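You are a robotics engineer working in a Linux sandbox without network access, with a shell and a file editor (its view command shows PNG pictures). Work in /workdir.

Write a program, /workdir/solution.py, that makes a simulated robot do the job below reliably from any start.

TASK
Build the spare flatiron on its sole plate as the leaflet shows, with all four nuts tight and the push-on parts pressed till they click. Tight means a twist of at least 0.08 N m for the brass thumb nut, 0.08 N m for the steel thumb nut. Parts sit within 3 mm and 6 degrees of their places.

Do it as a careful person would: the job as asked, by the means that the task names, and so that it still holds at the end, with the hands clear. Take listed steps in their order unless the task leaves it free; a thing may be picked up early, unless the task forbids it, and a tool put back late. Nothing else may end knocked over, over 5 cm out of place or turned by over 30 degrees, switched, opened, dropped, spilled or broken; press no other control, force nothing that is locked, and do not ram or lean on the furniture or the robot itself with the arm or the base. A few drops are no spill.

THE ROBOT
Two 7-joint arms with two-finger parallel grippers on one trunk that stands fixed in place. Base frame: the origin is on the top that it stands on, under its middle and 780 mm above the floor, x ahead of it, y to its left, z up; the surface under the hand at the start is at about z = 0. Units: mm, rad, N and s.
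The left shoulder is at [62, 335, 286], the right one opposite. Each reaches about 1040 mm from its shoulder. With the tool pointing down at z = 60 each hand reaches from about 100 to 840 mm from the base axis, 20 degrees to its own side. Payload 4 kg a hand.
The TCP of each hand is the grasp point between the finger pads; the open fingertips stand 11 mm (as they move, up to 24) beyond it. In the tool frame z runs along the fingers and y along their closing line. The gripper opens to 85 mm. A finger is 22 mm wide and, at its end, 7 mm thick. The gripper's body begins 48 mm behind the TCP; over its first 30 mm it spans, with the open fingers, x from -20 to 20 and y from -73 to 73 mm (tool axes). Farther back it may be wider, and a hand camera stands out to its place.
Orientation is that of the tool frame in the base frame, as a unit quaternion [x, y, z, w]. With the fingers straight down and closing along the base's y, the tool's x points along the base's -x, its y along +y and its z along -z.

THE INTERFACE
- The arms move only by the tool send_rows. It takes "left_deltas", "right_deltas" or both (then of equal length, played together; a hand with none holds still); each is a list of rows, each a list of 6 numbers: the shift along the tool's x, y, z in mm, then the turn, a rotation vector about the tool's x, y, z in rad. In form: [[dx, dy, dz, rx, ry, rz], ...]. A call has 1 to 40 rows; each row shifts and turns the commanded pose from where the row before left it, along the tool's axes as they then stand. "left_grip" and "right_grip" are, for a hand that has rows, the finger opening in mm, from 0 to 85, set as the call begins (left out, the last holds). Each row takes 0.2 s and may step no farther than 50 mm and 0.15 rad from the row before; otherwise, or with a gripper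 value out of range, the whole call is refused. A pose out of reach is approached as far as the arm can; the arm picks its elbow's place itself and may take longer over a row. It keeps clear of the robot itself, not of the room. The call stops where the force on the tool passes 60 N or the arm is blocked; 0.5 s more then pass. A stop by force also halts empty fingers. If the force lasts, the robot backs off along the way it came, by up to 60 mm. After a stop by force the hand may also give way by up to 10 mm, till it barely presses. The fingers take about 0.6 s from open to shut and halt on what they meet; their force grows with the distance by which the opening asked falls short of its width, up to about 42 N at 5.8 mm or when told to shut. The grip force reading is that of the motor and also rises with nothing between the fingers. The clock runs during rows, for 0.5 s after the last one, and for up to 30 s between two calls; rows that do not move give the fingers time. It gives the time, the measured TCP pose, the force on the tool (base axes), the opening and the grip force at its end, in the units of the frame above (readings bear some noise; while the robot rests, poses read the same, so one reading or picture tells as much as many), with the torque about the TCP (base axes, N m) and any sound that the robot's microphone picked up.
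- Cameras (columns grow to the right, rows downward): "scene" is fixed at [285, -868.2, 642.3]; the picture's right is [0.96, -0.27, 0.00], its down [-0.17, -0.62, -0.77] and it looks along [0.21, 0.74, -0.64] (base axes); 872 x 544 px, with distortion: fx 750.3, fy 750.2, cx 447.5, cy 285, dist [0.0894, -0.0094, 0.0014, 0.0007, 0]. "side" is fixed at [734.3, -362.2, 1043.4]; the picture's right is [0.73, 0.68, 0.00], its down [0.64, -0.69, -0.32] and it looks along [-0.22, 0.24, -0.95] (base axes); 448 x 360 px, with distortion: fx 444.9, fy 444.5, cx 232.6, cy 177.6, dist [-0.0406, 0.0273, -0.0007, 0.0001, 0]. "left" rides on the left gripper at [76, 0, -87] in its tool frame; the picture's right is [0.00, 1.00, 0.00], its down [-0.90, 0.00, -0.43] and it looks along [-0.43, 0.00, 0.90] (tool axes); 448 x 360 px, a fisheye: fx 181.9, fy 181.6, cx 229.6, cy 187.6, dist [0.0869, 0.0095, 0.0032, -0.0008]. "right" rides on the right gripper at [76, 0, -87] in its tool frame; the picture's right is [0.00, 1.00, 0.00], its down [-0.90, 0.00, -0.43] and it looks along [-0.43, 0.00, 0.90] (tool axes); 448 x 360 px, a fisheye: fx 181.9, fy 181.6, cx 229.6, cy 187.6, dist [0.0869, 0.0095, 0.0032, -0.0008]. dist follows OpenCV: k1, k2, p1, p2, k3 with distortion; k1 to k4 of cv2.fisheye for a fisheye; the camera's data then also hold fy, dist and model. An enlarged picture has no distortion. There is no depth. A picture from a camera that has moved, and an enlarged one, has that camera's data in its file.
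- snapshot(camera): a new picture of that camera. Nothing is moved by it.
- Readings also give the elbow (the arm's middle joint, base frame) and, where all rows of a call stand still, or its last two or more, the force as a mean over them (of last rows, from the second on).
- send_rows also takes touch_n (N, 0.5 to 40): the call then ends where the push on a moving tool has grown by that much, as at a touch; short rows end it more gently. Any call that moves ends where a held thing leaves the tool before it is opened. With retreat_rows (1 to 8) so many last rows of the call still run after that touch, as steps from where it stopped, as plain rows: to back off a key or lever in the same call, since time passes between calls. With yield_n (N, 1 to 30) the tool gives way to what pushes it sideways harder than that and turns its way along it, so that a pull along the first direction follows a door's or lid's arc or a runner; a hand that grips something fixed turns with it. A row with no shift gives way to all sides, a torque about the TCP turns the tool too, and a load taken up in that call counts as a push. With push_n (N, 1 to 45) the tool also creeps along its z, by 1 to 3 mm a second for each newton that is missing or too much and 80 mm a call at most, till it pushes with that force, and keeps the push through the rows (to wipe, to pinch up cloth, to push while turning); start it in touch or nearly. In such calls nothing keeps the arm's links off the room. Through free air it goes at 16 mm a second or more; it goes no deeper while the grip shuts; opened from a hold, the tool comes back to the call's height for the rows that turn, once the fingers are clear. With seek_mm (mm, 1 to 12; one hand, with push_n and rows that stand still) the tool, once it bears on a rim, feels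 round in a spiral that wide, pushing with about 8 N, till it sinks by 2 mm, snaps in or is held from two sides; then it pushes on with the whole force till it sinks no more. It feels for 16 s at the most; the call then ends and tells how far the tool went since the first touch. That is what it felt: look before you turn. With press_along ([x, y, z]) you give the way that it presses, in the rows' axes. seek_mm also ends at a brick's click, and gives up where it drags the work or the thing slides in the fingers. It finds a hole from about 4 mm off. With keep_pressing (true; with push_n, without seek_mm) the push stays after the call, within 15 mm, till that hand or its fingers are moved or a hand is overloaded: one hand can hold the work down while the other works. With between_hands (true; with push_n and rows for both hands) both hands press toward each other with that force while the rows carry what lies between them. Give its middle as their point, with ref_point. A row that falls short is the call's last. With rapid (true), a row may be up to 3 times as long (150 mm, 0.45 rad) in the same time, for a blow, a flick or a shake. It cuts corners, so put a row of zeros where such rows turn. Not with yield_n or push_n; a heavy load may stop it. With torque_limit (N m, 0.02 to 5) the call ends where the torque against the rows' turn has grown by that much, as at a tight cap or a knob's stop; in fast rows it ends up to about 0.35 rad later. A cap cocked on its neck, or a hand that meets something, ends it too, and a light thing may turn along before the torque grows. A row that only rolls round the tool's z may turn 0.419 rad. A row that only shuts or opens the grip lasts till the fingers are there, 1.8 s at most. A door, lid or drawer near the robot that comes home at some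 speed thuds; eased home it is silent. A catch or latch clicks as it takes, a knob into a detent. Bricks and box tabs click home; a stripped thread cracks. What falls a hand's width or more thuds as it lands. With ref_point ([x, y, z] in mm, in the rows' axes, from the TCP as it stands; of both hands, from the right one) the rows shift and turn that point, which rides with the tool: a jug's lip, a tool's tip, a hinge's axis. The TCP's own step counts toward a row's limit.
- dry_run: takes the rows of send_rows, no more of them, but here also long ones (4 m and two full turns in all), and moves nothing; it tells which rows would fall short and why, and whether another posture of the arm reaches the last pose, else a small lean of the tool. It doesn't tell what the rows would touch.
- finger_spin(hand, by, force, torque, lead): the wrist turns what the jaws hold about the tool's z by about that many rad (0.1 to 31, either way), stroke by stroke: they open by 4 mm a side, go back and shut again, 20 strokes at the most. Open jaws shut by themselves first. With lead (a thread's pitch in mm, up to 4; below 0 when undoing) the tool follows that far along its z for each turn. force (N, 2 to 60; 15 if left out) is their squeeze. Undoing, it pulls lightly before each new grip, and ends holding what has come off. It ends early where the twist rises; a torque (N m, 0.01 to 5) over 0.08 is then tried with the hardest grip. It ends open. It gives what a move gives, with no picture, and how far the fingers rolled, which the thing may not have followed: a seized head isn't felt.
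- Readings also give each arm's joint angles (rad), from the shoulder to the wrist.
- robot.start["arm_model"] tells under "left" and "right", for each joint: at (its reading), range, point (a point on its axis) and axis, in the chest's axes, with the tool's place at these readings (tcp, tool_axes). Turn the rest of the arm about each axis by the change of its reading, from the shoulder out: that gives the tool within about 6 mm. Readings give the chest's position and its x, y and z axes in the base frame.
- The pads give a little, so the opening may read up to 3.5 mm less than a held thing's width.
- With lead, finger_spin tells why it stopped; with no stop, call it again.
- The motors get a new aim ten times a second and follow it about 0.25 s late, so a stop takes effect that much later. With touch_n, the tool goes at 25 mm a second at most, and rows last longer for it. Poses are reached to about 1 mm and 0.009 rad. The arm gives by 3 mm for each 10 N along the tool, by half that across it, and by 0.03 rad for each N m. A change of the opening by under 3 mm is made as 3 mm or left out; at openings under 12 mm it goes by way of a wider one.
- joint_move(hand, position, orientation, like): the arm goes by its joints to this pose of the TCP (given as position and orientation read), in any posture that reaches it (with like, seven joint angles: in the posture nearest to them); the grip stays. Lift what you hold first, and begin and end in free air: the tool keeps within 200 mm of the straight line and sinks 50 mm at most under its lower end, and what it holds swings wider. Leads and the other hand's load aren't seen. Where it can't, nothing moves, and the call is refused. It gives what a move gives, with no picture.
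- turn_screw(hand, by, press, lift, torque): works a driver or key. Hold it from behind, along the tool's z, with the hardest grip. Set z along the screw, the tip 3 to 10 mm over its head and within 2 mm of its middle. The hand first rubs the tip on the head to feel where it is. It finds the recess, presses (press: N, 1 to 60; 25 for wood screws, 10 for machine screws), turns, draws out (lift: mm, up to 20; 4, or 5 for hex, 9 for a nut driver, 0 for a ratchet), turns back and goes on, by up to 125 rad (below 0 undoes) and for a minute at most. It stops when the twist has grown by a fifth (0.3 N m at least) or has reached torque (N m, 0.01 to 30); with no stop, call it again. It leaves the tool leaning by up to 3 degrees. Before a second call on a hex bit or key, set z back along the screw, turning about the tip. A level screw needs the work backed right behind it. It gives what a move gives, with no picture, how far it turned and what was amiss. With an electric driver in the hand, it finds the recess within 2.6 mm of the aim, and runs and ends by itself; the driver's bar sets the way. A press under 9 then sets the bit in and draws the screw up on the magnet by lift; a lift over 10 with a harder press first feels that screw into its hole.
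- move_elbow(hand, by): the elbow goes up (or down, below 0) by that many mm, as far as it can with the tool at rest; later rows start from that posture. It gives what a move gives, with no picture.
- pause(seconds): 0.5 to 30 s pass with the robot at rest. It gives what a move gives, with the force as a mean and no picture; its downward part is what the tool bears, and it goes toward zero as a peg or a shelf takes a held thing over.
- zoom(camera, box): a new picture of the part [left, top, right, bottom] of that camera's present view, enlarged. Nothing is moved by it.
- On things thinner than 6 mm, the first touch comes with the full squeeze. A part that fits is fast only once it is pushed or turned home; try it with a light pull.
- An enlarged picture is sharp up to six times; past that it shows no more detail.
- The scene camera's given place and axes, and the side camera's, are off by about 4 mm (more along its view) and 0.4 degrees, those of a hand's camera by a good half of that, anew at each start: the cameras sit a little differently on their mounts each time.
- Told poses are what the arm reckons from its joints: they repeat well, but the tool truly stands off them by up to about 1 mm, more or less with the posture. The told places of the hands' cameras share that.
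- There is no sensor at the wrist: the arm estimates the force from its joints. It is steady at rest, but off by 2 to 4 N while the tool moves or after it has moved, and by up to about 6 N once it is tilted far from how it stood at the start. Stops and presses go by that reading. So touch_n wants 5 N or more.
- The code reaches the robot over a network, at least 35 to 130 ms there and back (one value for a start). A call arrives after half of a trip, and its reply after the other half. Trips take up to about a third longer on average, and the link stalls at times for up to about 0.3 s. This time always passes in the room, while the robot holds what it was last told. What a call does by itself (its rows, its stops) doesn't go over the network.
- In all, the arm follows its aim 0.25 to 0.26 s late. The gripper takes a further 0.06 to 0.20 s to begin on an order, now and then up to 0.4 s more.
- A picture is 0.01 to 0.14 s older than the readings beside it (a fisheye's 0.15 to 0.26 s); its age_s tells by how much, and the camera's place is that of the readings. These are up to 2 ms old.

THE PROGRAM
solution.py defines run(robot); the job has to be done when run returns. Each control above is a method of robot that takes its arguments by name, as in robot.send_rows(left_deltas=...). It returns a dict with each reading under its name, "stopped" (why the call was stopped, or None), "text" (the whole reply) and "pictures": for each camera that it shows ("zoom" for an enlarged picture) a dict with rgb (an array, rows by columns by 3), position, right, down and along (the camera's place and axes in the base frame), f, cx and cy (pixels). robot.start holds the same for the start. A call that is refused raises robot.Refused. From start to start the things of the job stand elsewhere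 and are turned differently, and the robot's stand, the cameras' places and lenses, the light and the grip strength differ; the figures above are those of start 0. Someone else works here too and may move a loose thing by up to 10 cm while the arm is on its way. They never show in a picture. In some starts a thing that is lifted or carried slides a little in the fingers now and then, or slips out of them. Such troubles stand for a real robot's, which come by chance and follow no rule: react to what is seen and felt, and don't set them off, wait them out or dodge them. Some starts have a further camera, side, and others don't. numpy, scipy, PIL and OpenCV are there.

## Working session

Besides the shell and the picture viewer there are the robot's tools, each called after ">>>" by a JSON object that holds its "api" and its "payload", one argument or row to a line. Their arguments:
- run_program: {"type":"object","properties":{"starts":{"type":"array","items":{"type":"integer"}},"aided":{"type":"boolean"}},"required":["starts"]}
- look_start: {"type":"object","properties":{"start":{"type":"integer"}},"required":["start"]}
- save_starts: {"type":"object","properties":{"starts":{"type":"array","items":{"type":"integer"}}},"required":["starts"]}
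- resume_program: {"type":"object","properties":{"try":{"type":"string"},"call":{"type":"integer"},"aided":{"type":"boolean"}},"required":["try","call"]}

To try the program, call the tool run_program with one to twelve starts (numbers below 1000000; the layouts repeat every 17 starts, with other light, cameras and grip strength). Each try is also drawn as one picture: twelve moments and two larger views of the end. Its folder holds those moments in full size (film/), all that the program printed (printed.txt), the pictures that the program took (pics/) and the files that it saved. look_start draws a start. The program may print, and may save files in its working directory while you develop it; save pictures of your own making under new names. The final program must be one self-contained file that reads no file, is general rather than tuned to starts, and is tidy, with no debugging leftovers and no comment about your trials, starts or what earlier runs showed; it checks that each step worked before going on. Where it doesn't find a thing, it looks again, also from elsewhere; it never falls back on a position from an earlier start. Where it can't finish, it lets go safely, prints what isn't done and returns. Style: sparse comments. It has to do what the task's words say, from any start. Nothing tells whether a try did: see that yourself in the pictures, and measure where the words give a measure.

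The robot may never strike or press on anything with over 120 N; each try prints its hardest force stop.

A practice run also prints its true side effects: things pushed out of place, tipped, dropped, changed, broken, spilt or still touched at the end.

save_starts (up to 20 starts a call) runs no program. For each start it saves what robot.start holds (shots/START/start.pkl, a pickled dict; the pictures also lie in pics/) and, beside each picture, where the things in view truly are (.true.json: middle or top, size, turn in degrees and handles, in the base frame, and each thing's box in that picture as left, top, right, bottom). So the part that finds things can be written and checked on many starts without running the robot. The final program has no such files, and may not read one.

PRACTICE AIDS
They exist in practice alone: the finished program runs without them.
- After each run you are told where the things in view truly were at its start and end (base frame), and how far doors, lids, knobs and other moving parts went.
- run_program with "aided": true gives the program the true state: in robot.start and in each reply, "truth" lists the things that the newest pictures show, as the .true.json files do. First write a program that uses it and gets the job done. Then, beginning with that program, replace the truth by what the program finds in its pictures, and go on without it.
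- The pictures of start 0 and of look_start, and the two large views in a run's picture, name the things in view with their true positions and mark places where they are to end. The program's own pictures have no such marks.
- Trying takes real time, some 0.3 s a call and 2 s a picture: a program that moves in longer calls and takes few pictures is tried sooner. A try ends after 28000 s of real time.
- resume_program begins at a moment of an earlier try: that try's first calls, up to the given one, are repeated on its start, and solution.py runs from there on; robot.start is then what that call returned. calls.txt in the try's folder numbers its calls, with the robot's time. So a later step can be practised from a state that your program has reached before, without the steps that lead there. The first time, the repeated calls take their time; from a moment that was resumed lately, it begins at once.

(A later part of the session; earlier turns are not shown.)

```bash
cd /workdir; cat src/b_parts.py; cat dev/snaps.py; python3 dev/snaps.py 023
```

```text
# The iron's frame: origin on top of the sole at its thick post, x toward the tip.
SOLE_LINE = mirrored([(-95.3, 39.6), (-91.6, 43.3), (-30, 43.5), (-15, 43.0), (0, 41.7), (15, 39.25), (30, 35.6),
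                      (45, 31.0), (60, 25.35), (75, 18.35), (90, 9.9), (103.4, 1.5)])
PLATE_LINE = mirrored([(-66, 24), (-62, 28), (-30, 28), (-15, 27.7), (0, 26.45), (15, 24.1), (30, 20.75),
                       (45, 16.4), (67, 8.1)])
DECK_LINE = mirrored([(-91.7, 24.8), (-87.6, 28.9), (-30, 28.95), (-15, 28.75), (0, 27.8), (15, 26.05), (30, 23.5),
                      (45, 20.2), (60, 16.1), (75.8, 10.85)])
SKIRT_LINE = mirrored([(-95, 39), (-91, 43), (-30, 43), (-15, 42.6), (0, 41.3), (15, 38.8), (35, 33.8), (55, 27),
                       (78, 16.5), (102, 1.5)])
PLATE_HOLES = [(56, 0, 3.2), (-56, 0, 3.2), (18, 0, 3.2), (0, 0, 4.2), (-30, 19, 3.7), (-30, -19, 3.7)]
STUDS = [(56, 0, 2.3, 59.6), (-56, 0, 2.3, 59.6), (-30, 19, 2.45, 21.5), (-30, -19, 2.45, 21.5), (0, 0, 2.95, 25),
         (18, 0, 2.0, 26), (-78.5, 13, 1.9, 10), (-78.5, -13, 1.9, 10)]
BOARD_HALF, SOLE_PLACE = np.array([370, 160]), shift(0, 35, 7)
SOLE_THICKNESS, BOARD_THICKNESS, THREAD = 7, 9, 0.8


def with_pin(shape, x, y, r, z0, z1, colour):
    return shape.lathe([(r, z0), (r, z1 - 0.55 * r), (0.62 * r, z1)], colour, shift(x, y, 0), n=16)


def with_holes(shape, z, holes, underneath=()):
    for x, y, r in holes:
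        shape.mark(circle(r, 24), z, x, y)
    for x, y, r in underneath:
        shape.mark(circle(r, 24), 0, x, y, -1)
    return shape


def drum(r, h, colour, top=0.0, bottom=0.0, bevel=0.35):
    shape = Shape(0.7).lathe([(r - bevel, 0), (r, bevel), (r, h - bevel), (r - bevel, h)], colour, lines=(1, 2))
    if top:
        shape.mark(circle(top, 24), h)
    if bottom:
        shape.mark(circle(bottom, 24), 0, side=-1)
    return shape


def make_nut(r, h, colour):
    shape = Shape(0.7).lathe([(r - 0.6, 0), (r + 0.1, 0.7), (r + 0.1, h - 0.7), (r - 0.6, h)], colour, lines=(0, 3))
    return shape.mark(circle(2.82, 24), h).mark(circle(3.85, 24), 0, side=-1)


def make_sole():
    shape = Shape(1.2).prism(SOLE_LINE, -SOLE_THICKNESS, 0, 'metal')
    for x, y, r, h in STUDS:
        with_pin(shape, x, y, r, 0, h, 'metal')
    return shape


def make_fittings():
    """The jig, the rests and the pegs, in the board's frame."""
    blocks = [(6, 29.4, 5, -102.3, 35, 0)]
    blocks += [(27, 6.1, 5, -57.15, 35 + side * 50.4, 0) for side in (1, -1)]
    blocks += [(18, 6.3, 5, 69.45, 35 + side * 28.56, -side * rad(24)) for side in (1, -1)]
    blocks += [(5, 15, 7, x + d, y, 0) for x, y in ((-257.5, 110), (-257.5, 25), (253, 0)) for d in (39.5, -39.5)]
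    shape = Shape(2)
    for hx, hy, height, x, y, yaw in blocks:
        shape.prism(oblong(hx, hy, 0.5, 1), 0, height, 'brown', pose(turn(Z, yaw), (x, y, 0)))
    for x, r, height in ((-319, 1.7, 6), (115.5, 2.5, 9)):
        shape.lathe([(r, 0), (r, height)], 'wood', shift(x, -110, 0), n=8)
    return shape


def make_cover():
    top = DECK_LINE * [0.996, 0.985]
    shape = Shape(1.2).loft([ring(SKIRT_LINE, 0), ring(SKIRT_LINE, 3), ring(top, 34)])
    return with_holes(shape.prism(top, 34, 40, 'metal'), 40, [(56, 0, 3.8), (-56, 0, 3.8), (0, 0, 7.8)])


def make_thermostat():
    shape = Shape(0.7).prism(oblong(19, 9, 2) + [8, 0], 0, 8, 'blue').lathe([(6, 8), (6, 11)], 'brass')
    for side in (1, -1):
        shape.prism(oblong(8.2, 1.75, 0.05, 1) + [17.8, side * 5.77], 8, 8.5, 'brass')
    return with_holes(with_pin(shape, 0, 0, 2.2, 11, 18, 'brass'), 8, [(18, 0, 2.65)], [(0, 0, 3.6), (18, 0, 2.65)])


def make_block():
    shape = with_pin(Shape(0.7).prism(oblong(7.9, 21, 1.8), 0, 12.4, 'brown'), 0, 0, 1.9, 12.4, 19, 'brass')
    holes = [(0, 13, 2.63), (0, -13, 2.63)]
    return with_holes(shape, 12.4, holes, holes)


def make_bulb():
    dome = [(5.95 * np.cos(a), 11.2 + 5.6 * np.sin(a)) for a in np.linspace(0, 1.4, 5)]
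    shape = Shape(0.7).lathe([(5.3, 0), (5.85, 0.6), (5.85, 7)])
    shape.edges[:, 13] *= 0.25  # The base mirrors what it lies on, so its outline counts less.
    return shape.lathe([(5.95, 7)] + dome, 'white').mark(circle(2.3, 24), 0, side=-1)


def make_sleeve():
    shape = Shape(0.7).lathe([(7.2, 0), (8, 0.8), (8, 14)], 'grey').lathe([(7.35, 14), (5.6, 37.7)], 'grey')
    shape.edges = shape.edges[np.abs(shape.edges[:, 2] - 14) > 0.01]
    return shape.mark(circle(4.3, 24), 0, side=-1).mark(circle(4.3, 24), 37.7)


def make_handle():
    a = np.linspace(0, np.pi / 2, 4)
    section = [*zip(1 - np.sin(a), 50.3 - 6.3 * np.cos(a)), *zip(1 - np.cos(a), 57.6 + 6.3 * np.sin(a))]
    shape = Shape(1.2).loft([ring(oblong(73.7 - 6.3 * i, 12.1 - 6.3 * i, 6.5 - 6.3 * i), z) for i, z in section], 'red')
    for x in (56, -56):
        shape.lathe([(13.2, 0), (13.2, 13), (10.9, 29), (9.9, 34)], 'red', shift(x, 0, 0))
        shape.lathe([(9.9, 24), (10.9, 29), (11.7, 46), (9.7, 50)], 'red', shift(x, 0, 0))
        shape.mark(circle(9, 24), 0, x, side=-1)
    shape.lathe([(9, 61), (9, 64.8)], 'black', shift(-58, 0, 0)).lathe([(10.45, 61), (10.45, 65)], 'red', shift(54, 0, 0))
    shape.lathe([(6.1, 63.5), (6.1, 68)], 'brass', shift(54, 0, 0))
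    return with_pin(with_pin(shape, -58, 0, 2.85, 63, 75.8, 'black'), 54, 0, 1.95, 66, 74, 'brass')


class Hold:
    """A way to pinch a part: the closing line (None: any across its axis) and the patch that the pads meet."""

    def __init__(self, line, width, low, high):
        self.line, self.width = line, width
        spans = [np.linspace(a, b, max(1, int(round(b - a)) + 1)) for a, b in zip(low, high)]
        self.patch = np.stack(np.meshgrid(*spans), -1).reshape(-1, 3)
        self.middle = self.patch.mean(0)


def round_holds(r, z0, z1, length, end=0.0):
    """Round the middle, and from end to end; end is the radius of the smaller end, if one is."""
    end = end or 0.6 * r
    return [Hold(None, 2 * r, (0, 0, z0), (0, 0, z1)), Hold(Z, length, (-end, -end, length / 2), (end, end, length / 2))]


class Kind:
    """fit: 'loose', 'push' or 'screw'. turns: how many ways round it goes on (0: any).

    socket: the radius of the rim that tells the underside, where both ends have the same outline.
    """

    def __init__(self, name, shape, holds, fit='loose', turns=0, socket=0.0):
        self.name, self.shape, self.holds = name, shape, holds
        self.fit, self.turns, self.socket = fit, turns, socket
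        low, high = shape.bounds
        self.middle, self.size = (low + high) / 2, high - low
        self.radius = np.linalg.norm(shape.corners - self.middle, axis=1).max()
        self.large = bool(self.radius > 40)
        points = np.vstack([shape.corners, shape.skin[:, :3]])
        self.balls = np.c_[points, np.zeros(len(points))][well_spread(points, 120 if self.large else 40)]


SOLE = Kind('sole plate', make_sole(), [], turns=1)
BOARD = Kind('board', Shape(4).prism(oblong(*BOARD_HALF, 0.1, 1), -BOARD_THICKNESS, 0, 'wood'), [], turns=2)
JIG = Kind('fittings', make_fittings(), [], turns=1)
ELEMENT = Kind('heating element', with_holes(Shape(1.2).prism(PLATE_LINE, 0, 4, 'beige'), 4, PLATE_HOLES),
               [Hold(Y, 56, (-33, 0, 0), (-13, 0, 4))], turns=1)
PLATE = Kind('pressure plate', with_holes(Shape(1.2).prism(PLATE_LINE, 0, 7, 'black'), 7, PLATE_HOLES),
             [Hold(Y, 56, (-33, 0, 0), (-13, 0, 7))], turns=1)
BRASS = Kind('brass nut', make_nut(8, 10, 'brass'), round_holds(8, 0.5, 9.5, 10), 'screw', socket=3.85)
STEEL = Kind('steel nut', make_nut(8.5, 12, 'metal'), round_holds(8.5, 0.5, 11.5, 12), 'screw', socket=3.85)
SPACER = Kind('spacer', drum(7.1, 8, 'white', 3.55, 3.55), round_holds(7, 0.5, 7.5, 8))
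THERMOSTAT = Kind('thermostat', make_thermostat(),
                  [Hold(Y, 18, (-3, 0, 0), (17, 0, 8)), Hold(X, 38, (8, -7, 0), (8, 7, 8))], turns=1)
SPINDLE = Kind('spindle', with_pin(drum(6, 23, 'yellow'), 0, 0, 2.8, 23, 30, 'metal'),
               round_holds(6, 0.5, 22.5, 30, 2), 'push')
BLOCK = Kind('terminal block', make_block(),
             [Hold(Y, 42, (-6, 0, 0), (6, 0, 12)), Hold(X, 16, (0, -10, 0), (0, 10, 12))], turns=2)
FUSE = Kind('fuse', drum(6, 13.6, 'green', bottom=2.6).lathe([(4.4, 12), (4.4, 14)]),
            round_holds(6, 0.5, 13.5, 14), 'push', socket=2.6)
COVER = Kind('cover', make_cover(), [Hold(Y, 58, (-33, 0, 34), (-13, 0, 40))], turns=1)
DECK = Kind('deck', with_holes(Shape(1.2).prism(DECK_LINE, 0, 9, 'red'), 9, [(56, 0, 3.45), (-56, 0, 3.45), (0, 0, 7.1)]),
            [Hold(Y, 58, (-33, 0, 0), (-13, 0, 9))], turns=1)
KNOB = Kind('knob', drum(17.9, 12, 'black'), round_holds(18, 0.5, 11.5, 12), 'push', socket=3.6)
HANDLE = Kind('handle', make_handle(),
              [Hold(Y, 24, (-10, 0, 49), (10, 0, 59)), Hold(Z, 20, (-10, -7, 54), (10, 7, 54)),
               Hold(X, 26.4, (56, 0, 0), (56, 0, 14)), Hold(X, 26.4, (-56, 0, 0), (-56, 0, 14))], 'push', turns=1)
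BULB = Kind('bulb', make_bulb(), round_holds(6, 0.5, 11, 16.7, 2), 'push')
SLEEVE = Kind('cord sleeve', make_sleeve(), round_holds(8, 0.5, 14, 37.7, 4), 'push')
CAP = Kind('lamp cap', drum(9.45, 24.2, 'orange', bottom=7.6), round_holds(9.5, 0.5, 23.5, 24), 'push', socket=7.6)


class Step:
    """A part, the earlier step whose part takes it (None: the sole), and its seat and pin tops in that one's frame."""

    def __init__(self, kind, host, seat, pins):
        self.kind, self.host, self.seat, self.pins = kind, host, shift(*seat), np.array(pins, float)
        self.rise = self.pins[:, 2].max() - seat[2]


LONG_STUDS = [(56, 0, 59.6), (-56, 0, 59.6)]
LEAFLET = {
    'element': Step(ELEMENT, None, (0, 0, 0), LONG_STUDS),
    'plate': Step(PLATE, None, (0, 0, 4), LONG_STUDS),
    'left brass nut': Step(BRASS, None, (-30, 19, 11), [(-30, 19, 21.5)]),
    'right brass nut': Step(BRASS, None, (-30, -19, 11), [(-30, -19, 21.5)]),
    'spacer': Step(SPACER, None, (0, 0, 11), [(0, 0, 25)]),
    'thermostat': Step(THERMOSTAT, None, (0, 0, 19), [(0, 0, 25), (18, 0, 26)]),
    'spindle': Step(SPINDLE, 'thermostat', (0, 0, 11), [(0, 0, 18)]),
    'block': Step(BLOCK, None, (-78.5, 0, 0), [(-78.5, 13, 10), (-78.5, -13, 10)]),
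    'fuse': Step(FUSE, 'block', (0, 0, 12.4), [(0, 0, 19)]),
    'cover': Step(COVER, None, (0, 0, 0), LONG_STUDS),
    'deck': Step(DECK, None, (0, 0, 40), LONG_STUDS),
    'front steel nut': Step(STEEL, None, (56, 0, 49), [(56, 0, 59.6)]),
    'rear steel nut': Step(STEEL, None, (-56, 0, 49), [(-56, 0, 59.6)]),
    'knob': Step(KNOB, 'spindle', (0, 0, 23), [(0, 0, 30)]),
    'handle': Step(HANDLE, 'deck', (0, 0, 9), [(56, 0, 21), (-56, 0, 21)]),
    'bulb': Step(BULB, 'handle', (54, 0, 68), [(54, 0, 74)]),
    'sleeve': Step(SLEEVE, 'handle', (-58, 0, 64.8), [(-58, 0, 75.8)]),
    'cap': Step(CAP, 'bulb', (0, 0, -3), [(0, 0, 16.8)]),
}


class Body:
    """A thing in the room. score and evidence tell how well pictures bore it out, sure that it needs no closer look."""

    def __init__(self, kind, T):
        self.kind, self.shape, self.pose = kind, kind.shape, T
        self.score, self.evidence, self.sure, self.handled = 0.0, 0.0, False, False

    @property
    def middle(self):
        return carry(self.pose, self.kind.middle)

    @property
    def tilt(self):
        return angle(self.pose[:3, 2], Z)
import re,sys,glob
for d in sorted(sum([glob.glob(f'/workdir/runs/{a}*') for a in sys.argv[1:]],[])):
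    try: L=open(d+'/log.txt').read().split('\n')
    except OSError: continue
    out,step,mode,prev,snap=[], '', 'h', 0, 0
    for l in L:
        if '=====' in l:
            if prev: out.append(f'{step}:NO({mode}{prev:.0f})')
            step=l.split('===== ')[1].split(' real')[0][:5]; mode='h'; prev=0
        if '] top ' in l: mode='T'; prev=0
        if 'heard: snap' in l: snap=l.count('snap')
        m=re.search(r'press \d+ \[\s*(\S+)\s+(\S+)\s+(\S+?)\s*\]',l)
        if m:
            f=float(m.group(3))
            if snap: out.append(f'{step}:{mode}{prev:.0f}-{f:.0f}'+'x2'*(snap>1)); prev=snap=0
            else: prev=f
        elif snap and 'heard' not in l: out.append(f'{step}:touch'); prev=snap=0
    print(d.split('/')[-1],*out)
023_start18 spind:h10-22 fuse:h9-16 knob:h9-21 handl:h10-21 bulb:h9-20 sleev:h11-22 cap:T21-32
023_start19 spind:h10-21 fuse:h10-19 knob:T26-38 handl:T14-24 bulb:h10-19 sleev:h11-23 cap:h9-21
023_start20 spind:h10-23 fuse:h11-16 knob:T26-38 handl:h10-22 bulb:h10-19 sleev:h12-21 cap:h9-19
023_start22 spind:h10-24 fuse:T15-26 knob:T26-38 handl:T26-37 bulb:T23-31 sleev:h11-20 cap:h9-20
023_start23 spind:NO(T51) fuse:h9-22 knob:T13-23x2 handl:T28-38 bulb:h10-20 sleev:h12-22 cap:h3-9
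023_start25 spind:h11-21 fuse:h10-18 knob:h10-23 handl:h10-25 bulb:T24-32 sleev:h10-21 cap:h10-19
023_start26 spind:NO(T51) fuse:h11-15 knob:T14-24 handl:T28-37 bulb:T23-32 sleev:h10-23 cap:h10-21
023_start28 spind:h9-22 fuse:h11-20 knob:h10-20 handl:T14-25 bulb:T22-32 sleev:h10-22 cap:h8-19
023_start29 spind:h9-21 fuse:h12-17 knob:h9-22 handl:T14-24 bulb:T22-32 sleev:h11-18 cap:h10-21
023_start30 spind:NO(T53) fuse:h11-15 knob:h11-19 handl:T14-26 bulb:T23-32 sleev:h10-22 cap:T11-21
023_start32 spind:h10-22 fuse:h11-15 knob:T24-37 handl:h11-21 bulb:T23-32 sleev:T15-27 cap:h9-21
023_start33 spind:h9-22 fuse:T15-26 knob:h9-21 handl:h10-22 bulb:T23-31 sleev:h5-10 cap:h9-19
```

```bash
cd /workdir; for s in 26 30 23 18; do echo "#### $s"; awk '/===== thermostat/{p=1} /===== block/{p=0} p' runs/023_start$s/log.txt | cut -c1-230 | grep -v -E "^\s*$" | head -90; done
```

```text
#### 26
[460 834s] ===== thermostat real 2408 cpu 164
[472 864s] close 2  thermostat:82/t0 | leads bulb:62 fuse:57 sleeve:53 spindle:47 cpu 182
[472 864s]    views #28 close
[481 896s] measure thermostat [ 0.04  0.13 -0.23] [-0.    0.    0.02] [np.float64(0.88)] 0.0
[481 896s]    views #29 pick thermostat
[481 896s] plan True right w 18 tool [ 0. -0. -1.] tips 1.0 merit 6.61 lean 0.0 goal [ 0.71  0.71  0.   -0.    0.   -1.  ]
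[486 901s] grip 18.1 45.6 [2.2 0.3 0.2] [-0.11  0.31  0.37]
[486 901s] sight [array([ 0., 40., -0.]), array([-40., -40.,  -0.])] [0.83 0.83] 35.94 17
[492 908s] pins [-0.02 -0.23 -0.86] [ 0.    0.   -0.94] 0.76 2
[492 908s]    views #30 pins thermostat
[495 911s]   held [0.22 0.02 0.57] [0.01 0.9  0.04] 0.84 18.1
[495 911s]   held [-0.3   0.02  1.29] [0.02 0.5  0.07] 0.87 18.1
[495 911s]    views #31 held thermostat
[497 914s] touch [0.33 0.4  1.15] [ 1.9 -0.9  2. ]
[505 919s] inspect [-0.14  0.15  0.98] [ 0.02 -0.29 -0.  ] 0.9
[505 919s]    views #32 inspect thermostat
[505 919s] ===== spindle real 2557 cpu 184
[517 949s] close 2  spindle:79/t90 | leads cpu 195
[517 949s]    views #33 close
[529 985s] drag [-0.62  0.14 -0.54] [-21.21 -21.21  -1.24] [-0.3  1.1  4.7]
[543 1012s] close 2  spindle:75/t90 | leads cpu 197
[543 1012s]    views #34 close
[552 1032s] measure spindle [-0.62  0.13  0.33] [0.   0.   0.12] [np.float64(0.8)] 90.0
[552 1032s]    views #35 pick spindle
[552 1032s] plan True left w 12 tool [ 0.3  -0.55 -0.78] tips 1.1 merit 2.18 lean 0.0 goal [-0.45 -0.44 -0.78  0.56  0.54 -0.63]
[557 1037s] grip 11.9 46.0 [0.1 2.1 0.6] [-0.15 -0.29  0.27]
[557 1037s] sight [array([ 0., 36., -0.]), array([-36., -36.,   0.])] [1. 1.] 32.87 17
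[564 1048s] pins [0.38 0.49 0.55] [-0.  0.  0.] 0.79 2
[564 1048s]    views #36 pins spindle
[567 1051s]   held [ 0.47 -0.07  0.2 ] [-0.02 -0.16  0.03] 0.69 11.9
[567 1051s]   held [ 0.22 -0.1   1.71] [-0.02  1.14  0.02] 0.62 11.9
[567 1051s]    views #37 held spindle
[569 1053s] touch [ 0.36 -0.28  1.39] [-0.6  1.6  3. ]
[570 1055s]   press 8 [-0.8 -0.5  5.3] [-0.27  0.25 -2.64] [-0.3  0.1 -0.2] 11.9
[571 1056s]   press 16 [-0.8  0.  10.5] [-0.73  0.53 -6.17] [-0.4  0.1 -0.5] 11.9
[572 1058s]   press 24 [-2.1  0.1 20.1] [ -1.58   1.22 -13.46] [-0.2 -0.2 -1.3] 11.9
[581 1068s] inspect [0.25 0.79 0.65] [-0.73  0.72  0.06] 0.79
[581 1068s]    views #38 inspect spindle
[585 1073s] top [ 0.3  -0.53  0.14]
[586 1075s]   press 12 [ 0.  -0.1  5.6] [-0.42  0.36 -3.96] [-0.1  0.5 -0.3] 0.0
[587 1076s]   press 22 [-0.9 -0.3 13.5] [-1.    0.84 -9.37] [ 0.9 -0.2 -0.7] 0.0
[588 1079s]   press 32 [-0.7 -1.  22.7] [ -1.96   1.52 -17.37] [ 1.7 -1.6 -1.3] 0.0
[589 1081s]   press 40 [-2.3  1.3 35.4] [ -2.9    2.13 -25.37] [ 2.8 -1.3 -1.5] 0.0
[590 1083s]   press 47 [-2.4  2.5 44.4] [ -3.86   2.86 -31.75] [ 3.3 -1.6 -1.5] 0.0
[591 1085s]   press 53 [-3.   2.7 52.2] [ -4.65   3.59 -36.48] [ 3.5 -1.8 -1.5] 0.0
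[599 1092s] inspect [0.11 0.51 0.52] [-1.1   0.71  0.03] 0.69
[599 1092s]    views #39 inspect spindle
[603 1098s] top [ 0.43 -0.35  0.37]
[604 1099s]   press 12 [-0.4 -0.5  4.8] [-0.42  0.36 -3.96] [-0.3 -0.2 -0.4] 0.0
[605 1101s]   press 22 [-0.5  2.4 11.3] [-1.08  0.81 -9.64] [ 0.8 -0.6 -0.8] 0.0
[606 1103s]   press 32 [-0.7  1.6 21.7] [ -1.99   1.82 -17.64] [ 2.3 -1.5 -1.3] 0.0
[607 1106s]   press 40 [-2.4  4.  34.4] [ -2.93   2.74 -25.64] [ 2.6 -2.  -1.4] 0.0
[608 1108s]   press 47 [-3.   4.1 44.9] [ -3.96   3.85 -32.57] [ 3.5 -2.4 -1.6] 0.0
[609 1109s]   press 53 [-3.2  4.3 51.1] [ -4.79   4.74 -37.02] [ 3.9 -2.7 -1.6] 0.0
[617 1117s] inspect [0.5  0.75 0.55] [-0.61  0.54  0.01] 0.81
[617 1117s]    views #40 inspect spindle
#### 30
[456 815s] ===== thermostat real 2577 cpu 184
[462 821s] close 2  thermostat:82/t0 | leads bulb:58 steel:54 fuse:54 block:47 cpu 197
[462 821s]    views #28 close
[468 839s] measure thermostat [ 0.18 -0.03  0.82] [-0.   -0.    0.35] [np.float64(0.87)] 0.0
[468 839s]    views #29 pick thermostat
[468 839s] plan True right w 18 tool [ 0. -0. -1.] tips 1.0 merit 6.61 lean 0.0 goal [ 0.7   0.71  0.   -0.    0.   -1.  ]
[473 844s] grip 18.0 47.7 [0.3 0.7 1.3] [ 0.29  0.09 -0.28]
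[473 844s] sight [array([  0., -40.,  -0.]), array([-40.,  40.,  -0.])] [0.83 0.83] 35.69 17
[479 851s] pins [ 0.1  -0.14 -0.75] [ 0.    0.   -1.11] 0.75 2
[479 851s]    views #30 pins thermostat
[482 853s]   held [ 0.11 -0.    0.11] [0.01 0.15 0.03] 0.88 18.0
[482 853s]   held [ 0.03 -0.    0.21] [0.01 0.09 0.03] 0.88 18.0
[482 853s]    views #31 held thermostat
[484 856s] touch [0.35 0.28 0.5 ] [0.3 1.2 1.6]
[492 861s] inspect [0.35 0.28 0.08] [-1.86  2.35  0.5 ] 0.71
[492 861s]    views #32 inspect thermostat
[492 861s] ===== spindle real 2685 cpu 200
[501 873s] close 2  spindle:78/t90 | leads cpu 207
[501 873s]    views #33 close
[507 885s] measure spindle [-0.47 -0.01 -0.35] [ 0.   -0.   -0.12] [np.float64(0.45)] 90.0
[507 885s]    views #34 pick spindle
[507 885s] TROUBLE spindle the part is not where it was
[518 899s] realign pressure plate [0.85, 0.74] 1.34 0.0
[518 899s]    views #35 realign
[527 911s] review 2  spindle:67/t90 | leads cpu 214
[527 911s]    views #36 review
[539 943s] close 2  spindle:78/t90 | leads cpu 227
[539 943s]    views #37 close
[548 977s] measure spindle [-0.23  0.09  1.17] [-0.    0.   -0.57] [np.float64(0.81)] 90.0
[548 977s]    views #38 pick spindle
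[548 977s] plan False right w 30 tool [-0. -0. -1.] tips -0.0 merit 4.57 lean 90.0 goal [-0. -1.  0. -0. -0. -1.]
[553 983s] grip 29.5 47.7 [0.5 0.3 0.7] [-0.32  0.07  0.26]
[557 994s]   held [-0.13  0.12 -0.05] [-0.01 -0.01  0.02] 0.76 29.5
[557 994s]   held [-0.09  0.11 -0.11] [-0.01 -0.19  0.02] 0.76 29.5
[557 994s]    views #39 held spindle
[559 996s] put down [ 0.67 -0.58  1.17] [ 0.2 -0.4  1.8]
[574 1015s] close 2  spindle:77/t90 | leads cpu 232
[574 1015s]    views #40 close
[583 1034s] measure spindle [ 0.23 -0.02 -0.4 ] [-0.    0.   -0.27] [np.float64(0.78)] 90.0
[583 1034s]    views #41 pick spindle
[583 1034s] plan True right w 12 tool [ 0.21 -0.   -0.98] tips 4.34 merit 5.05 lean 0.0 goal [-0.1   0.18  0.98 -0.48  0.85 -0.21]
[588 1039s] grip 12.0 47.8 [ 0.4 -0.7  0.2] [ 0.58  0.48 -0.34]
[588 1039s] sight [array([-11.,  36., -50.]), array([-11., -36., -50.])] [1. 1.] 21.52 16
[594 1046s] pins [ 1.13 -0.47  0.14] [-0.  0. -0.] 0.33 2
[594 1046s]    views #42 pins spindle
[598 1050s]   held [-0.22 -0.02 -0.06] [-0.01  0.53 -0.07] 0.74 12.0
[598 1050s]   held [-0.03 -0.02 -0.31] [-0.01  0.99 -0.06] 0.74 12.0
[598 1050s]    views #43 held spindle
[600 1053s] touch [-0.27  0.88  0.63] [-0.7  1.7  2.7]
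[601 1054s]   press 8 [-0.4 -0.2  4.1] [-0.31 -0.21 -2.64] [ 0.1 -0.3 -0.3] 12.0
[602 1056s]   press 16 [0.4 0.1 9.7] [-0.81 -0.54 -6.57] [-0.2 -0.7 -0.6] 12.0
[603 1058s]   press 24 [ 0.5 -1.2 22.8] [ -1.68  -1.14 -14.43] [-0.1 -0.2 -1.2] 12.0
[612 1068s] inspect [-0.25  0.25  2.02] [-0.19  0.11  0.16] 0.81
[612 1068s]    views #44 inspect spindle
[616 1074s] top [ 0.63  0.25 -0.83]
[617 1075s]   press 12 [0.3 0.4 5.6] [-0.45 -0.33 -3.96] [-0.3 -0.4 -0.4] 0.0
[618 1077s]   press 22 [ 0.3  0.2 13.4] [-1.02 -0.72 -9.37] [ 0.   0.5 -0.8] 0.0
[619 1079s]   press 32 [-0.1  0.3 24.6] [ -1.89  -1.36 -17.37] [ 1.1  1.8 -1.7] 0.0
[620 1081s]   press 40 [-1.8 -0.7 37.6] [ -2.81  -1.98 -25.37] [ 1.6  2.3 -1.7] 0.0
[621 1083s]   press 47 [-2.2 -1.  44.9] [ -3.61  -2.49 -30.54] [ 2.   2.8 -1.8] 0.0
[622 1085s]   press 53 [-2.7 -0.7 51.3] [ -4.38  -2.98 -35.  ] [ 2.3  3.3 -1.7] 0.0
[630 1092s] inspect [-1.01  0.58  2.03] [0.25 0.45 0.09] 0.89
[630 1092s]    views #45 inspect spindle
[634 1097s] top [-0.01 -0.08 -0.94]
[635 1098s]   press 12 [-0.4  0.2  6.2] [-0.45 -0.33 -3.96] [ 0.9  0.2 -0.4] 0.0
[636 1100s]   press 22 [-0.4  0.  14.2] [-1.08 -0.73 -9.17] [ 1.1  1.2 -0.8] 0.0
[637 1102s]   press 32 [-1.1  0.8 25. ] [ -2.04  -1.39 -17.17] [ 1.8  1.9 -1.4] 0.0
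[638 1104s]   press 40 [-2.8 -0.3 36.3] [ -3.07  -1.96 -25.17] [ 1.9  3.1 -1.5] 0.0
[639 1106s]   press 47 [-2.7 -0.6 45.1] [ -4.07  -2.48 -31.06] [ 2.4  3.6 -1.6] 0.0
[640 1108s]   press 53 [-2.   0.  52.9] [ -4.89  -2.91 -35.4 ] [ 4.   5.  -1.4] 0.0
[648 1115s] inspect [-0.63  0.61  1.88] [0.46 0.4  0.24] 0.79
[648 1115s]    views #46 inspect spindle
#### 23
[493 909s] ===== thermostat real 2533 cpu 160
[502 930s] close 2  thermostat:81/t19 | leads block:55 fuse:54 bulb:51 steel:47 spindle:47 cpu 179
[502 930s]    views #31 close
[511 972s] measure thermostat [-0.04  0.12 -0.35] [-0.43 -0.12 -0.09] [np.float64(0.86)] 18.72
[511 972s]    views #32 pick thermostat
[511 972s] plan False right w 18 tool [-0.44 -0.45 -0.78] tips -3.52 merit 7.01 lean 22.5 goal [ 0.41 -0.71  0.58  0.29 -0.5  -0.82]
[516 977s] grip 18.0 39.3 [-0.7 -1.6  1.4] [-0.54  0.66  0.07]
[519 984s]   held [ 0.16 -0.04  0.05] [-0.01 -0.37 -0.02] 0.89 18.0
[519 984s]   held [ 0.19 -0.04  0.02] [-0.   -0.47 -0.02] 0.89 18.0
[519 984s]    views #33 held thermostat
[521 988s] put down [0.   0.78 0.12] [-0.8 -0.3  0.2]
[532 1002s] close 2  thermostat:80/t0 | leads cpu 183
[532 1002s]    views #34 close
[541 1015s] measure thermostat [ 0.28  0.02 -0.05] [-0.    0.   -0.16] [np.float64(0.83)] 0.0
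[541 1015s]    views #35 pick thermostat
[541 1015s] plan True right w 18 tool [-0.  0. -1.] tips 1.0 merit 6.61 lean 0.0 goal [ 0.7   0.71  0.    0.   -0.   -1.  ]
[546 1020s] grip 18.0 39.8 [ 0.8 -0.2  1. ] [ 0.08 -0.48  0.35]
[546 1020s] sight [array([ 0., 40., -0.]), array([-40., -40.,   0.])] [0.83 0.83] 34.98 17
[552 1027s] pins [-0.02 -0.38 -0.41] [ 0.    0.   -1.17] 0.77 2
[552 1027s]    views #36 pins thermostat
[555 1029s]   held [ 0.07 -0.   -0.06] [-0.01 -0.12  0.05] 0.88 18.0
[555 1029s]   held [ 0.15 -0.   -0.18] [-0.01 -0.05  0.04] 0.88 18.0
[555 1029s]    views #37 held thermostat
[557 1032s] touch [-0.13  0.19 -0.43] [-0.7 -1.1  2.5]
[565 1039s] inspect [0.05 0.38 0.22] [-2.2   3.8   0.14] 0.88
[565 1039s]    views #38 inspect thermostat
[565 1039s] ===== spindle real 2759 cpu 185
[577 1068s] close 2  spindle:78/t90 | leads cpu 195
[577 1068s]    views #39 close
[583 1083s] measure spindle [ 0.1  -0.01 -0.15] [-0.   -0.    0.01] [np.float64(0.84)] 90.0
[583 1083s]    views #40 pick spindle
[583 1083s] plan False right w 12 tool [-0.67  0.22 -0.71] tips -5.47 merit 0.09 lean 10.9 goal [ 0.41 -0.72 -0.56 -0.28  0.49 -0.83]
[588 1090s] grip 12.0 39.7 [ 0.4 -0.4 -0.6] [-0.12 -0.15  0.19]
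[592 1098s]   held [0.26 0.   0.26] [-0.01  0.12  0.01] 0.71 12.0
[592 1098s]   held [-1.14 -0.    2.94] [ 0.    4.49 -0.  ] 0.64 12.0
[592 1098s]    views #41 held spindle
[594 1101s] put down [-0.21 -0.35 -0.68] [-1.6 -0.3  1.1]
[608 1118s] close 2  spindle:84/t0 | leads cpu 199
[608 1118s]    views #42 close
[614 1124s] measure spindle [ 0.01 -0.37  0.56] [ 0. -0. -0.] [np.float64(0.82)] 0.0
[614 1124s]    views #43 pick spindle
[614 1124s] plan True right w 12 tool [ 0.  0. -1.] tips 7.0 merit 7.24 lean 0.0 goal [-0.24  0.97 -0.    0.   -0.   -1.  ]
[619 1130s] grip 12.0 39.3 [-0.6 -0.7  0. ] [0.11 0.12 0.08]
[619 1130s] sight [array([ -0., -36.,  -0.]), array([-36.,  36.,  -0.])] [1. 1.] 30.28 17
[625 1140s] pins [0.97 0.52 0.22] [0. 0. 0.] 0.6 2
[625 1140s]    views #44 pins spindle
[628 1142s]   held [-0.16 -0.    0.03] [ 0.01 -0.74  0.  ] 0.75 12.0
[628 1142s]   held [-0.37 -0.01  0.31] [ 0.01 -0.81  0.  ] 0.75 12.0
[628 1142s]    views #45 held spindle
[630 1145s] touch [-0.53 -0.17  1.28] [-1.6 -1.4  0. ]
[631 1147s]   press 8 [-0.8 -1.3  4.9] [-0.3  -0.22 -2.64] [ 0.3  0.1 -0.2] 12.0
[632 1148s]   press 16 [-0.4 -0.8  9.6] [-0.81 -0.68 -6.3 ] [ 0.2 -0.1 -0.3] 12.0
[633 1151s]   press 24 [-2.5 -2.9 21.6] [ -1.75  -1.43 -14.22] [ 0.5  0.1 -0.8] 12.0
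[642 1159s] inspect [-0.1  -0.12  0.92] [-0.12  0.29  0.03] 0.87
[642 1159s]    views #46 inspect spindle
[646 1165s] top [ 0.41  0.04 -0.29]
[647 1166s]   press 12 [0.2 0.5 5.6] [-0.45 -0.33 -3.96] [ 0.4  0.2 -0.4] 0.0
[648 1168s]   press 22 [-0.1 -0.1 13.7] [-1.04 -0.71 -9.37] [ 1.   0.3 -0.7] 0.0
[649 1170s]   press 32 [-1.4 -0.7 24.1] [ -1.95  -1.39 -17.37] [ 1.3  1.5 -1.5] 0.0
[650 1172s]   press 40 [-2.9 -2.2 37.2] [ -3.03  -2.13 -25.37] [ 1.8  1.8 -1.5] 0.0
[651 1174s]   press 47 [-4.1 -2.8 44.7] [ -3.98  -2.84 -30.76] [ 1.8  2.  -1.7] 0.0
[652 1176s]   press 53 [-4.3 -2.4 52.1] [ -4.99  -3.55 -35.33] [ 2.   2.1 -1.8] 0.0
[660 1184s] inspect [-0.29 -0.23  1.18] [-0.68  0.32  0.03] 0.89
[660 1184s]    views #47 inspect spindle
[664 1190s] top [ 0.31  0.65 -0.45]
[665 1191s]   press 12 [0.  0.4 6.7] [-0.45 -0.33 -3.96] [-0.3 -0.5 -0.5] 0.0
[666 1193s]   press 22 [ 0.  -0.5 15.2] [-1.02 -0.7  -9.01] [ 0.7  0.2 -1.1] 0.0
[667 1196s]   press 32 [-1.3 -1.1 25.8] [ -1.92  -1.42 -17.01] [ 1.8  0.8 -1.5] 0.0
[668 1198s]   press 40 [-1.7 -1.8 36.9] [ -2.96  -2.19 -24.82] [ 2.3  1.5 -1.5] 0.0
[669 1200s]   press 47 [-1.4 -1.8 45. ] [ -3.79  -2.87 -30.37] [ 4.1  1.7 -1.8] 0.0
[670 1201s]   press 53 [ 0.6 -2.  50.6] [ -4.46  -3.45 -34.77] [ 5.9  2.1 -1.7] 0.0
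[678 1209s] inspect [-0.26 -0.24  1.73] [-0.71  0.24  0.02] 0.89
[678 1209s]    views #48 inspect spindle
#### 18
[469 908s] ===== thermostat real 2740 cpu 195
[478 919s] close 2  thermostat:82/t0 | leads bulb:71 sleeve:59 fuse:59 steel:55 steel:47 cpu 220
[478 919s]    views #28 close
[484 951s] measure thermostat [ 0.1  -0.08 -0.01] [-0.    0.   -0.16] [np.float64(0.8)] 0.0
[484 951s]    views #29 pick thermostat
[484 951s] plan False right w 38 tool [ 0.  0. -1.] tips 1.0 merit 6.24 lean 0.0 goal [-0.  1.  0. -0.  0. -1.]
[489 957s] grip 38.1 42.5 [-0.7  1.1  2.6] [-0.03  0.   -0.62]
[492 961s]   held [-0.32  0.01  0.05] [-0.12  0.1   0.15] 0.82 38.1
[492 961s]   held [-0.5   0.01  0.37] [-0.14  0.26  0.17] 0.81 38.1
[492 961s]    views #30 held thermostat
[494 964s] put down [ 0.35 -0.21  0.47] [-0.6  1.2 -1.4]
[505 977s] close 2  thermostat:75/t0 | leads cpu 225
[505 977s]    views #31 close
[514 989s] measure thermostat [ 0.27 -0.13  0.72] [-0.   -0.   -0.25] [np.float64(0.88)] 0.0
[514 989s]    views #32 pick thermostat
[514 989s] plan True right w 18 tool [ 0.  0. -1.] tips 1.0 merit 6.61 lean 0.0 goal [ 0.71  0.71  0.   -0.    0.   -1.  ]
[519 994s] grip 17.9 42.4 [-1.9  0.   1.1] [ 0.14 -0.16 -0.68]
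[519 994s] sight [array([  0., -40.,  -0.]), array([-40.,  40.,   0.])] [0.83 0.83] 33.6 17
[525 1000s] pins [ 0.09  0.25 -0.15] [-0.   -0.   -0.31] 0.73 2
[525 1000s]    views #33 pins thermostat
[528 1002s]   held [-0.02  0.03  0.07] [ 0.06  0.07 -0.03] 0.87 17.9
[528 1002s]   held [-0.09  0.03  0.17] [ 0.05  0.01 -0.03] 0.87 17.9
[528 1002s]    views #34 held thermostat
[530 1006s] touch [ 0.34 -0.09  0.5 ] [-1.8 -0.1  0.3]
[538 1012s] inspect [0.07 0.17 0.91] [-4.4   2.5  -0.05] 0.86
[538 1012s]    views #35 inspect thermostat
[538 1012s] ===== spindle real 2942 cpu 227
[550 1040s] close 2  spindle:78/t90 | leads cpu 235
[550 1040s]    views #36 close
[559 1068s] measure spindle [ 0.46  0.1  -0.16] [ 0.    0.   -0.06] [np.float64(0.8)] 90.0
[559 1068s]    views #37 pick spindle
[559 1068s] plan True right w 12 tool [ 0.21 -0.   -0.98] tips 4.34 merit 5.05 lean 0.0 goal [-0.1   0.18  0.98 -0.48  0.85 -0.21]
[564 1074s] grip 11.5 42.7 [-1.2  1.6 -0.3] [0.14 0.31 0.8 ]
[564 1074s] sight [array([-11.,  36., -50.]), array([-11., -36., -50.])] [1. 1.] 20.74 15
[570 1082s] pins [ 0.89 -0.03 -0.64] [-0.  0. -0.] 0.32 2
[570 1082s]    views #38 pins spindle
[573 1085s]   held [-0.08  0.01 -0.01] [-0.01  0.5  -0.05] 0.76 11.5
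[573 1085s]   held [ 0.12  0.01 -0.28] [-0.01  0.91 -0.06] 0.75 11.5
[573 1085s]    views #39 held spindle
[575 1088s] touch [-0.67  0.58  1.22] [-1.3 -0.3 -5.2]
[576 1089s]   press 8 [-0.4 -0.8  4.9] [-0.31 -0.21 -2.64] [ 0.2  0.1 -0.3] 11.5
[577 1091s]   press 16 [ 0.8  0.  10. ] [-0.78 -0.59 -6.3 ] [ 0.  -0.3 -0.4] 11.5
[578 1093s]    reply send_rows {'right_deltas': '8 rows'} |  | heard: snap
[578 1093s]   press 24 [-0.3 -2.  22.1] [ -1.58  -1.19 -14.  ] [-0.2 -0.5 -1.9] 11.5
[587 1103s] inspect [-0.36  0.24  0.24] [0.21 0.28 0.19] 0.9
[587 1103s]    views #40 inspect spindle
```

```bash
cd /workdir; sed -n '584,592p' runs/023_start26/trace.txt | cut -c1-700; cat dev/hooks.py; cat dev/truth.py
```

```text
584 1071.3 real 2807 cpu 199 send_rows {'left_deltas': '6 rows'} -> None [478.3, -23.2, 109.3] [-0.4, 0.8, 1.5] 0.0 [0.6, 0.763, -0.175, 1.403, 0.141, 0.991, 1.548] [302.0, 170.9, 591.0] {}
585 1073.2 real 2814 cpu 199 send_rows {'left_deltas': '6 rows', 'touch_n': 6} -> stopped in row 6 (left hand): the force on the tool changed by as much as was asked; the commanded pose now lies on the row's line, as far along as the tool got [478.6, -24.5, 101.2] [0.5, 1.1, 1.5] 0.0 [0.602, 0.771, -0.175, 1.415, 0.148, 0.963, 1.541] [304.1, 169.0, 588.2] {}
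586 1074.8 real 2822 cpu 199 send_rows {'left_deltas': '5 rows'} -> None [478.5, -24.0, 100.9] [0.5, 1.0, 7.1] 0.0 [0.6, 0.77, -0.175, 1.422, 0.148, 0.956, 1.541] [304.0, 170.1, 589.2] {}
587 1076.5 real 2831 cpu 199 send_rows {'left_deltas': '6 rows'} -> None [479.5, -24.7, 100.5] [-0.4, 0.8, 15.0] 0.0 [0.599, 0.768, -0.176, 1.426, 0.15, 0.948, 1.541] [304.0, 170.1, 589.2] {}
588 1078.7 real 2843 cpu 199 send_rows {'left_deltas': '8 rows'} -> None [480.3, -26.1, 99.9] [-0.2, 0.1, 24.2] 0.0 [0.599, 0.766, -0.176, 1.433, 0.152, 0.932, 1.538] [303.0, 169.9, 590.0] {}
589 1080.9 real 2859 cpu 199 send_rows {'left_deltas': '8 rows'} -> None [481.4, -25.8, 99.7] [-1.8, 2.4, 36.9] 0.0 [0.599, 0.764, -0.176, 1.438, 0.154, 0.923, 1.538] [302.9, 170.9, 590.0] {}
590 1082.9 real 2873 cpu 199 send_rows {'left_deltas': '7 rows'} -> None [481.9, -26.1, 99.7] [-1.9, 3.6, 45.9] 0.0 [0.599, 0.763, -0.176, 1.443, 0.155, 0.915, 1.534] [303.0, 171.0, 591.1] {}
591 1084.7 real 2885 cpu 199 send_rows {'left_deltas': '6 rows'} -> None [482.1, -26.3, 99.7] [-2.5, 3.8, 53.7] 0.0 [0.597, 0.759, -0.176, 1.45, 0.157, 0.906, 1.534] [301.9, 172.0, 592.0] {}
592 1087.3 real 2901 cpu 199 send_rows {'left_deltas': '10 rows'} -> None [479.6, -23.1, 101.1] [0.4, 0.1, 4.3] 0.0 [0.593, 0.771, -0.183, 1.417, 0.154, 0.963, 1.539] [306.2, 170.8, 587.9] {}
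import pickle, time, json, glob, io, base64, traceback
np.set_printoptions(suppress=True, linewidth=220, precision=2)
DEV = dict(calls=0, t=0.0, t0=time.time(), views=0, log=open('log.txt', 'a'), truth={})
def say(*a):
    print(f"[{DEV['calls']} {DEV['t']:.0f}s]", *[np.round(x, 2) if isinstance(x, (np.ndarray, float, np.floating)) else x for x in a], file=DEV['log'], flush=True)
class Late(BaseException): pass
def trace(name, args, reply):
    if DEV['t'] > DEV.get('limit', 5000) or time.time() - DEV['t0'] > DEV.get('limit', 5000) * 2.6:
        DEV['limit'] = 1e9; raise Late()
    DEV['calls'] += 1
    DEV['t'] = reply.get('time_s', DEV['t'])
    if reply.get('truth'): DEV['seen'] = [t for t in DEV.get('seen', []) if all(t['name'] != u['name'] or 'nut' in t['name'] and np.linalg.norm(np.subtract(t['centre'], u['centre'])) > 8 for u in reply['truth'])] + reply['truth']
    for t in reply.get('truth') or []: DEV['truth'].setdefault(t['name'], []).append((DEV['calls'], t['centre'], t['yaw'], t['tilt']))
    short = {k: (f'{len(v)} rows' if 'deltas' in k else v) for k, v in args.items()}
    known = ('left_', 'right_', 'chest', 'time_s', 'text', 'pictures', 'truth', 'stopped')
    extra = {k: v for k, v in reply.items() if not k.startswith(known) and 'joints allow' not in k and 'of its own' not in k}
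    side = args.get('hand') or args.get('camera') or ('left' if 'left_deltas' in args else 'right')
    with open('trace.txt', 'a') as f:
        print(DEV['calls'], f"{DEV['t']:.1f} real {time.time() - DEV['t0']:.0f} cpu {time.process_time():.0f}", name, short, '->', reply.get('stopped'),
              *[reply.get(f'{side}_{k}') for k in ('position', 'contact_force', 'width', 'joint angles', 'elbow')], extra, file=f)
    if name in ('finger_spin',) or 'push_n' in args or reply.get('stopped') and 'as much as was' not in reply['stopped'] or 'sound' in reply['text'] or any(w in reply['text'] for w in ('click', 'leant', 'out of reach', 'heard', 'thud')):
        say('   reply', name, short, '|', (reply.get('stopped') or '')[:90], '|', ' ; '.join(l for l in reply['text'].split('\n') if not l.startswith(known) and 'joints allow' not in l))
class Keep(pickle.Pickler):
    def persistent_id(self, o):
        return self.table.get(id(o))
def dev_table(robot):
    g, t = globals(), {'robot': robot}
    for n, o in list(g.items()):
        if isinstance(o, type) and o.__module__ == Kind.__module__: t[n] = o
        if isinstance(o, Kind):
            t[n] = o; t[n + '.shape'] = o.shape
            for i, h in enumerate(o.holds): t[f'{n}.{i}'] = h
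    return t
def dump(o, robot=None):
    b = io.BytesIO(); p = Keep(b); p.table = {id(v): k for k, v in dev_table(robot).items() if v is not None}; p.dump(o)
    return b.getvalue()
def load(f, robot=None):
    t = dev_table(robot); u = pickle.Unpickler(f); u.persistent_load = lambda k: t[k]
    return u.load()
def show(tag, views, bodies, screens=(), hints=()):
    names = {id(o): n for n, o in globals().items() if isinstance(o, Kind)}
    shapes = {id(o.shape): n for n, o in globals().items() if isinstance(o, Kind)}
    def scr(L): return [(shapes.get(id(s), 'fingers'), T, m) for s, T, m in L]
    rec = dict(tag=tag, call=DEV['calls'], truth=DEV.get('seen'), hints=[(names[id(b.kind)], b.pose) for b in hints], bodies=[(names[id(b.kind)], T) for b, T in bodies if id(b.kind) in names], screens=scr(screens), views=[
        dict(png=cv2.imencode('.png', v.rgb)[1], f=v.f, fy=v.fy, cx=v.cx, cy=v.cy, dist=v.dist, model='fisheye' if v.fisheye else '', camera=v.camera, tool=getattr(v, 'tool', None), subject=getattr(v, 'subject', None), gains=getattr(v, 'gains', None),
             width=getattr(v, 'width', 85), side=getattr(v, 'side', ''), screens=scr(v.screens)) for v in views])
    with open('views.pkl', 'ab') as f: pickle.dump(rec, f)
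    say(f"   views #{DEV['views']} {tag}"); DEV['views'] += 1
def checkpoint(tag, builder):
    now, builder.rig.now = builder.rig.now, {k: v for k, v in builder.rig.now.items() if k != 'pictures'}
    open(f"state_{DEV['calls']:04d}_{tag.replace(' ', '_')}.pkl", 'wb').write(dump(builder, builder.rig.robot))
    builder.rig.now = now
    say('=====', tag, f"real {time.time() - DEV['t0']:.0f} cpu {time.process_time():.0f}")
def resumed(robot):
    if not globals().get('STATE'): return None
    b = load(io.BytesIO(base64.b64decode(STATE)), robot); DEV['calls'] = STATE_CALL
    b.rig.now = {**b.rig.now, **robot.start}
    for arm in b.rig.arms: arm.follow()
    return b
def report(tag, found, leads, views, screens, hints=()):
    line = ''
    for b in found:
        ts = [t for t in DEV.get('seen', []) if true_kind(t) is b.kind]
        t = min(ts, key=lambda t: np.linalg.norm(t['centre'] - b.middle)) if ts else None
        d = np.linalg.norm(t['centre'] - b.middle) if t else 0
        line += f" {b.kind.name.replace(' ', '_')}:{b.score * 100:.0f}/t{np.degrees(b.tilt):.0f}" + (f"!FAR{d:.0f}" if d > 3 else f"!T{t['tilt']}" if t and min(abs(np.degrees(b.tilt) - t['tilt']), abs(180 - np.degrees(b.tilt) - t['tilt'])) > 8 else '')
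    say(tag, len(views), line, '| leads', *[f"{b.kind.name.split()[-1 if 'nut' not in b.kind.name else 0]}:{b.score * 100:.0f}" for b in leads if len(views) < 3 or b.kind not in [f.kind for f in found]], f'cpu {time.process_time():.0f}')
    search.options = []
    show(tag, views, [(b, b.pose) for b in found], screens, hints)
def nut_truth(B, arm, body, last):
    if last and DEV.get('seen'):
        arm.look(body.middle, 20)
        t = min(DEV['seen'], key=lambda t: np.linalg.norm(t['centre'] - body.middle))
        say('  nut truth', t['centre'][2], t['yaw'])
TRUE_KINDS = {'element': ELEMENT, 'plate': PLATE, 'spacer': SPACER, 'thermostat': THERMOSTAT, 'block': BLOCK, 'cover': COVER,
              'deck': DECK, 'spindle': SPINDLE, 'fuse': FUSE, 'knob': KNOB, 'handle': HANDLE, 'bulb': BULB, 'lens': CAP, 'guard': SLEEVE}
def true_kind(t):
    w = t['name'].split()
    return (BRASS if w[0] == 'brass' else STEEL) if w[-1] == 'nut' else TRUE_KINDS.get(w[-1])
def true_poses(t):
    k = true_kind(t)
    out = []
    for sign in ((1, -1) if t['tilt'] > 3 else (1,)):
        R = turn(Z, rad(t['yaw'])) @ turn(X, sign * rad(t['tilt']))
        out.append(pose(R, np.array(t['centre']) - R @ k.middle))
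    return k, out
def shot_truth(n):
    T = {}
    for f in glob.glob(f'/workdir/shots/{n}/pics/*.true.json'):
        t = json.load(open(f))
        for x in (t if isinstance(t, list) else t['things']): T[(x['name'], tuple(x['centre']))] = x
    return list(T.values())
def true_world(rig, things):
    el = [t for t in things if 'element' in t['name']][0]
    o = np.array(el['centre']) - [244, -152, 18]; o[2] = 0
    I = pose(turn(Z, rad(45)), np.array([477, -25, 16]) + o)
    world = World(rig.arms, I @ inv(SOLE_PLACE))
    sole, jig = Body(SOLE, I), Body(JIG, world.board.pose)
    world.bodies = [sole, jig]
    for t in things:
        k, Ts = true_poses(t)
        if 3 < t['tilt'] < 60:
            p = carry(inv(world.board.pose), t['centre']); a = int(np.argmax(np.abs(p[:2]) - BOARD_HALF))
            out = world.board.pose[:3, a] * np.sign(p[a]); R = turn(np.cross(Z, out), rad(t['tilt'])) @ turn(Z, rad(t['yaw']))
            Ts = [pose(R, np.array(t['centre']) - R @ k.middle)]
        b = Body(k, Ts[-1]); b.guesses = Ts; world.bodies.append(b)
    if things and [t for t in things if t['centre'] == [749, -26, 22]]:
        R = swing(Z, turn(Z, rad(-2.2)) @ [8.9, 26, 0]); world.bodies.append(Body(CAP, pose(R, (790.1, 144.9, 18.5))))
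        R = swing(Z, [34.4, -12, 0]); world.bodies.append(Body(SLEEVE, pose(R, (791.5, 98.6, 17))))
        h = [b for b in world.bodies if b.kind is HANDLE][0]; h.pose = h.guesses[0]
    B = Builder(rig); B.world, B.sole, B.jig, B.iron = world, sole, jig, [sole]
    return B
```

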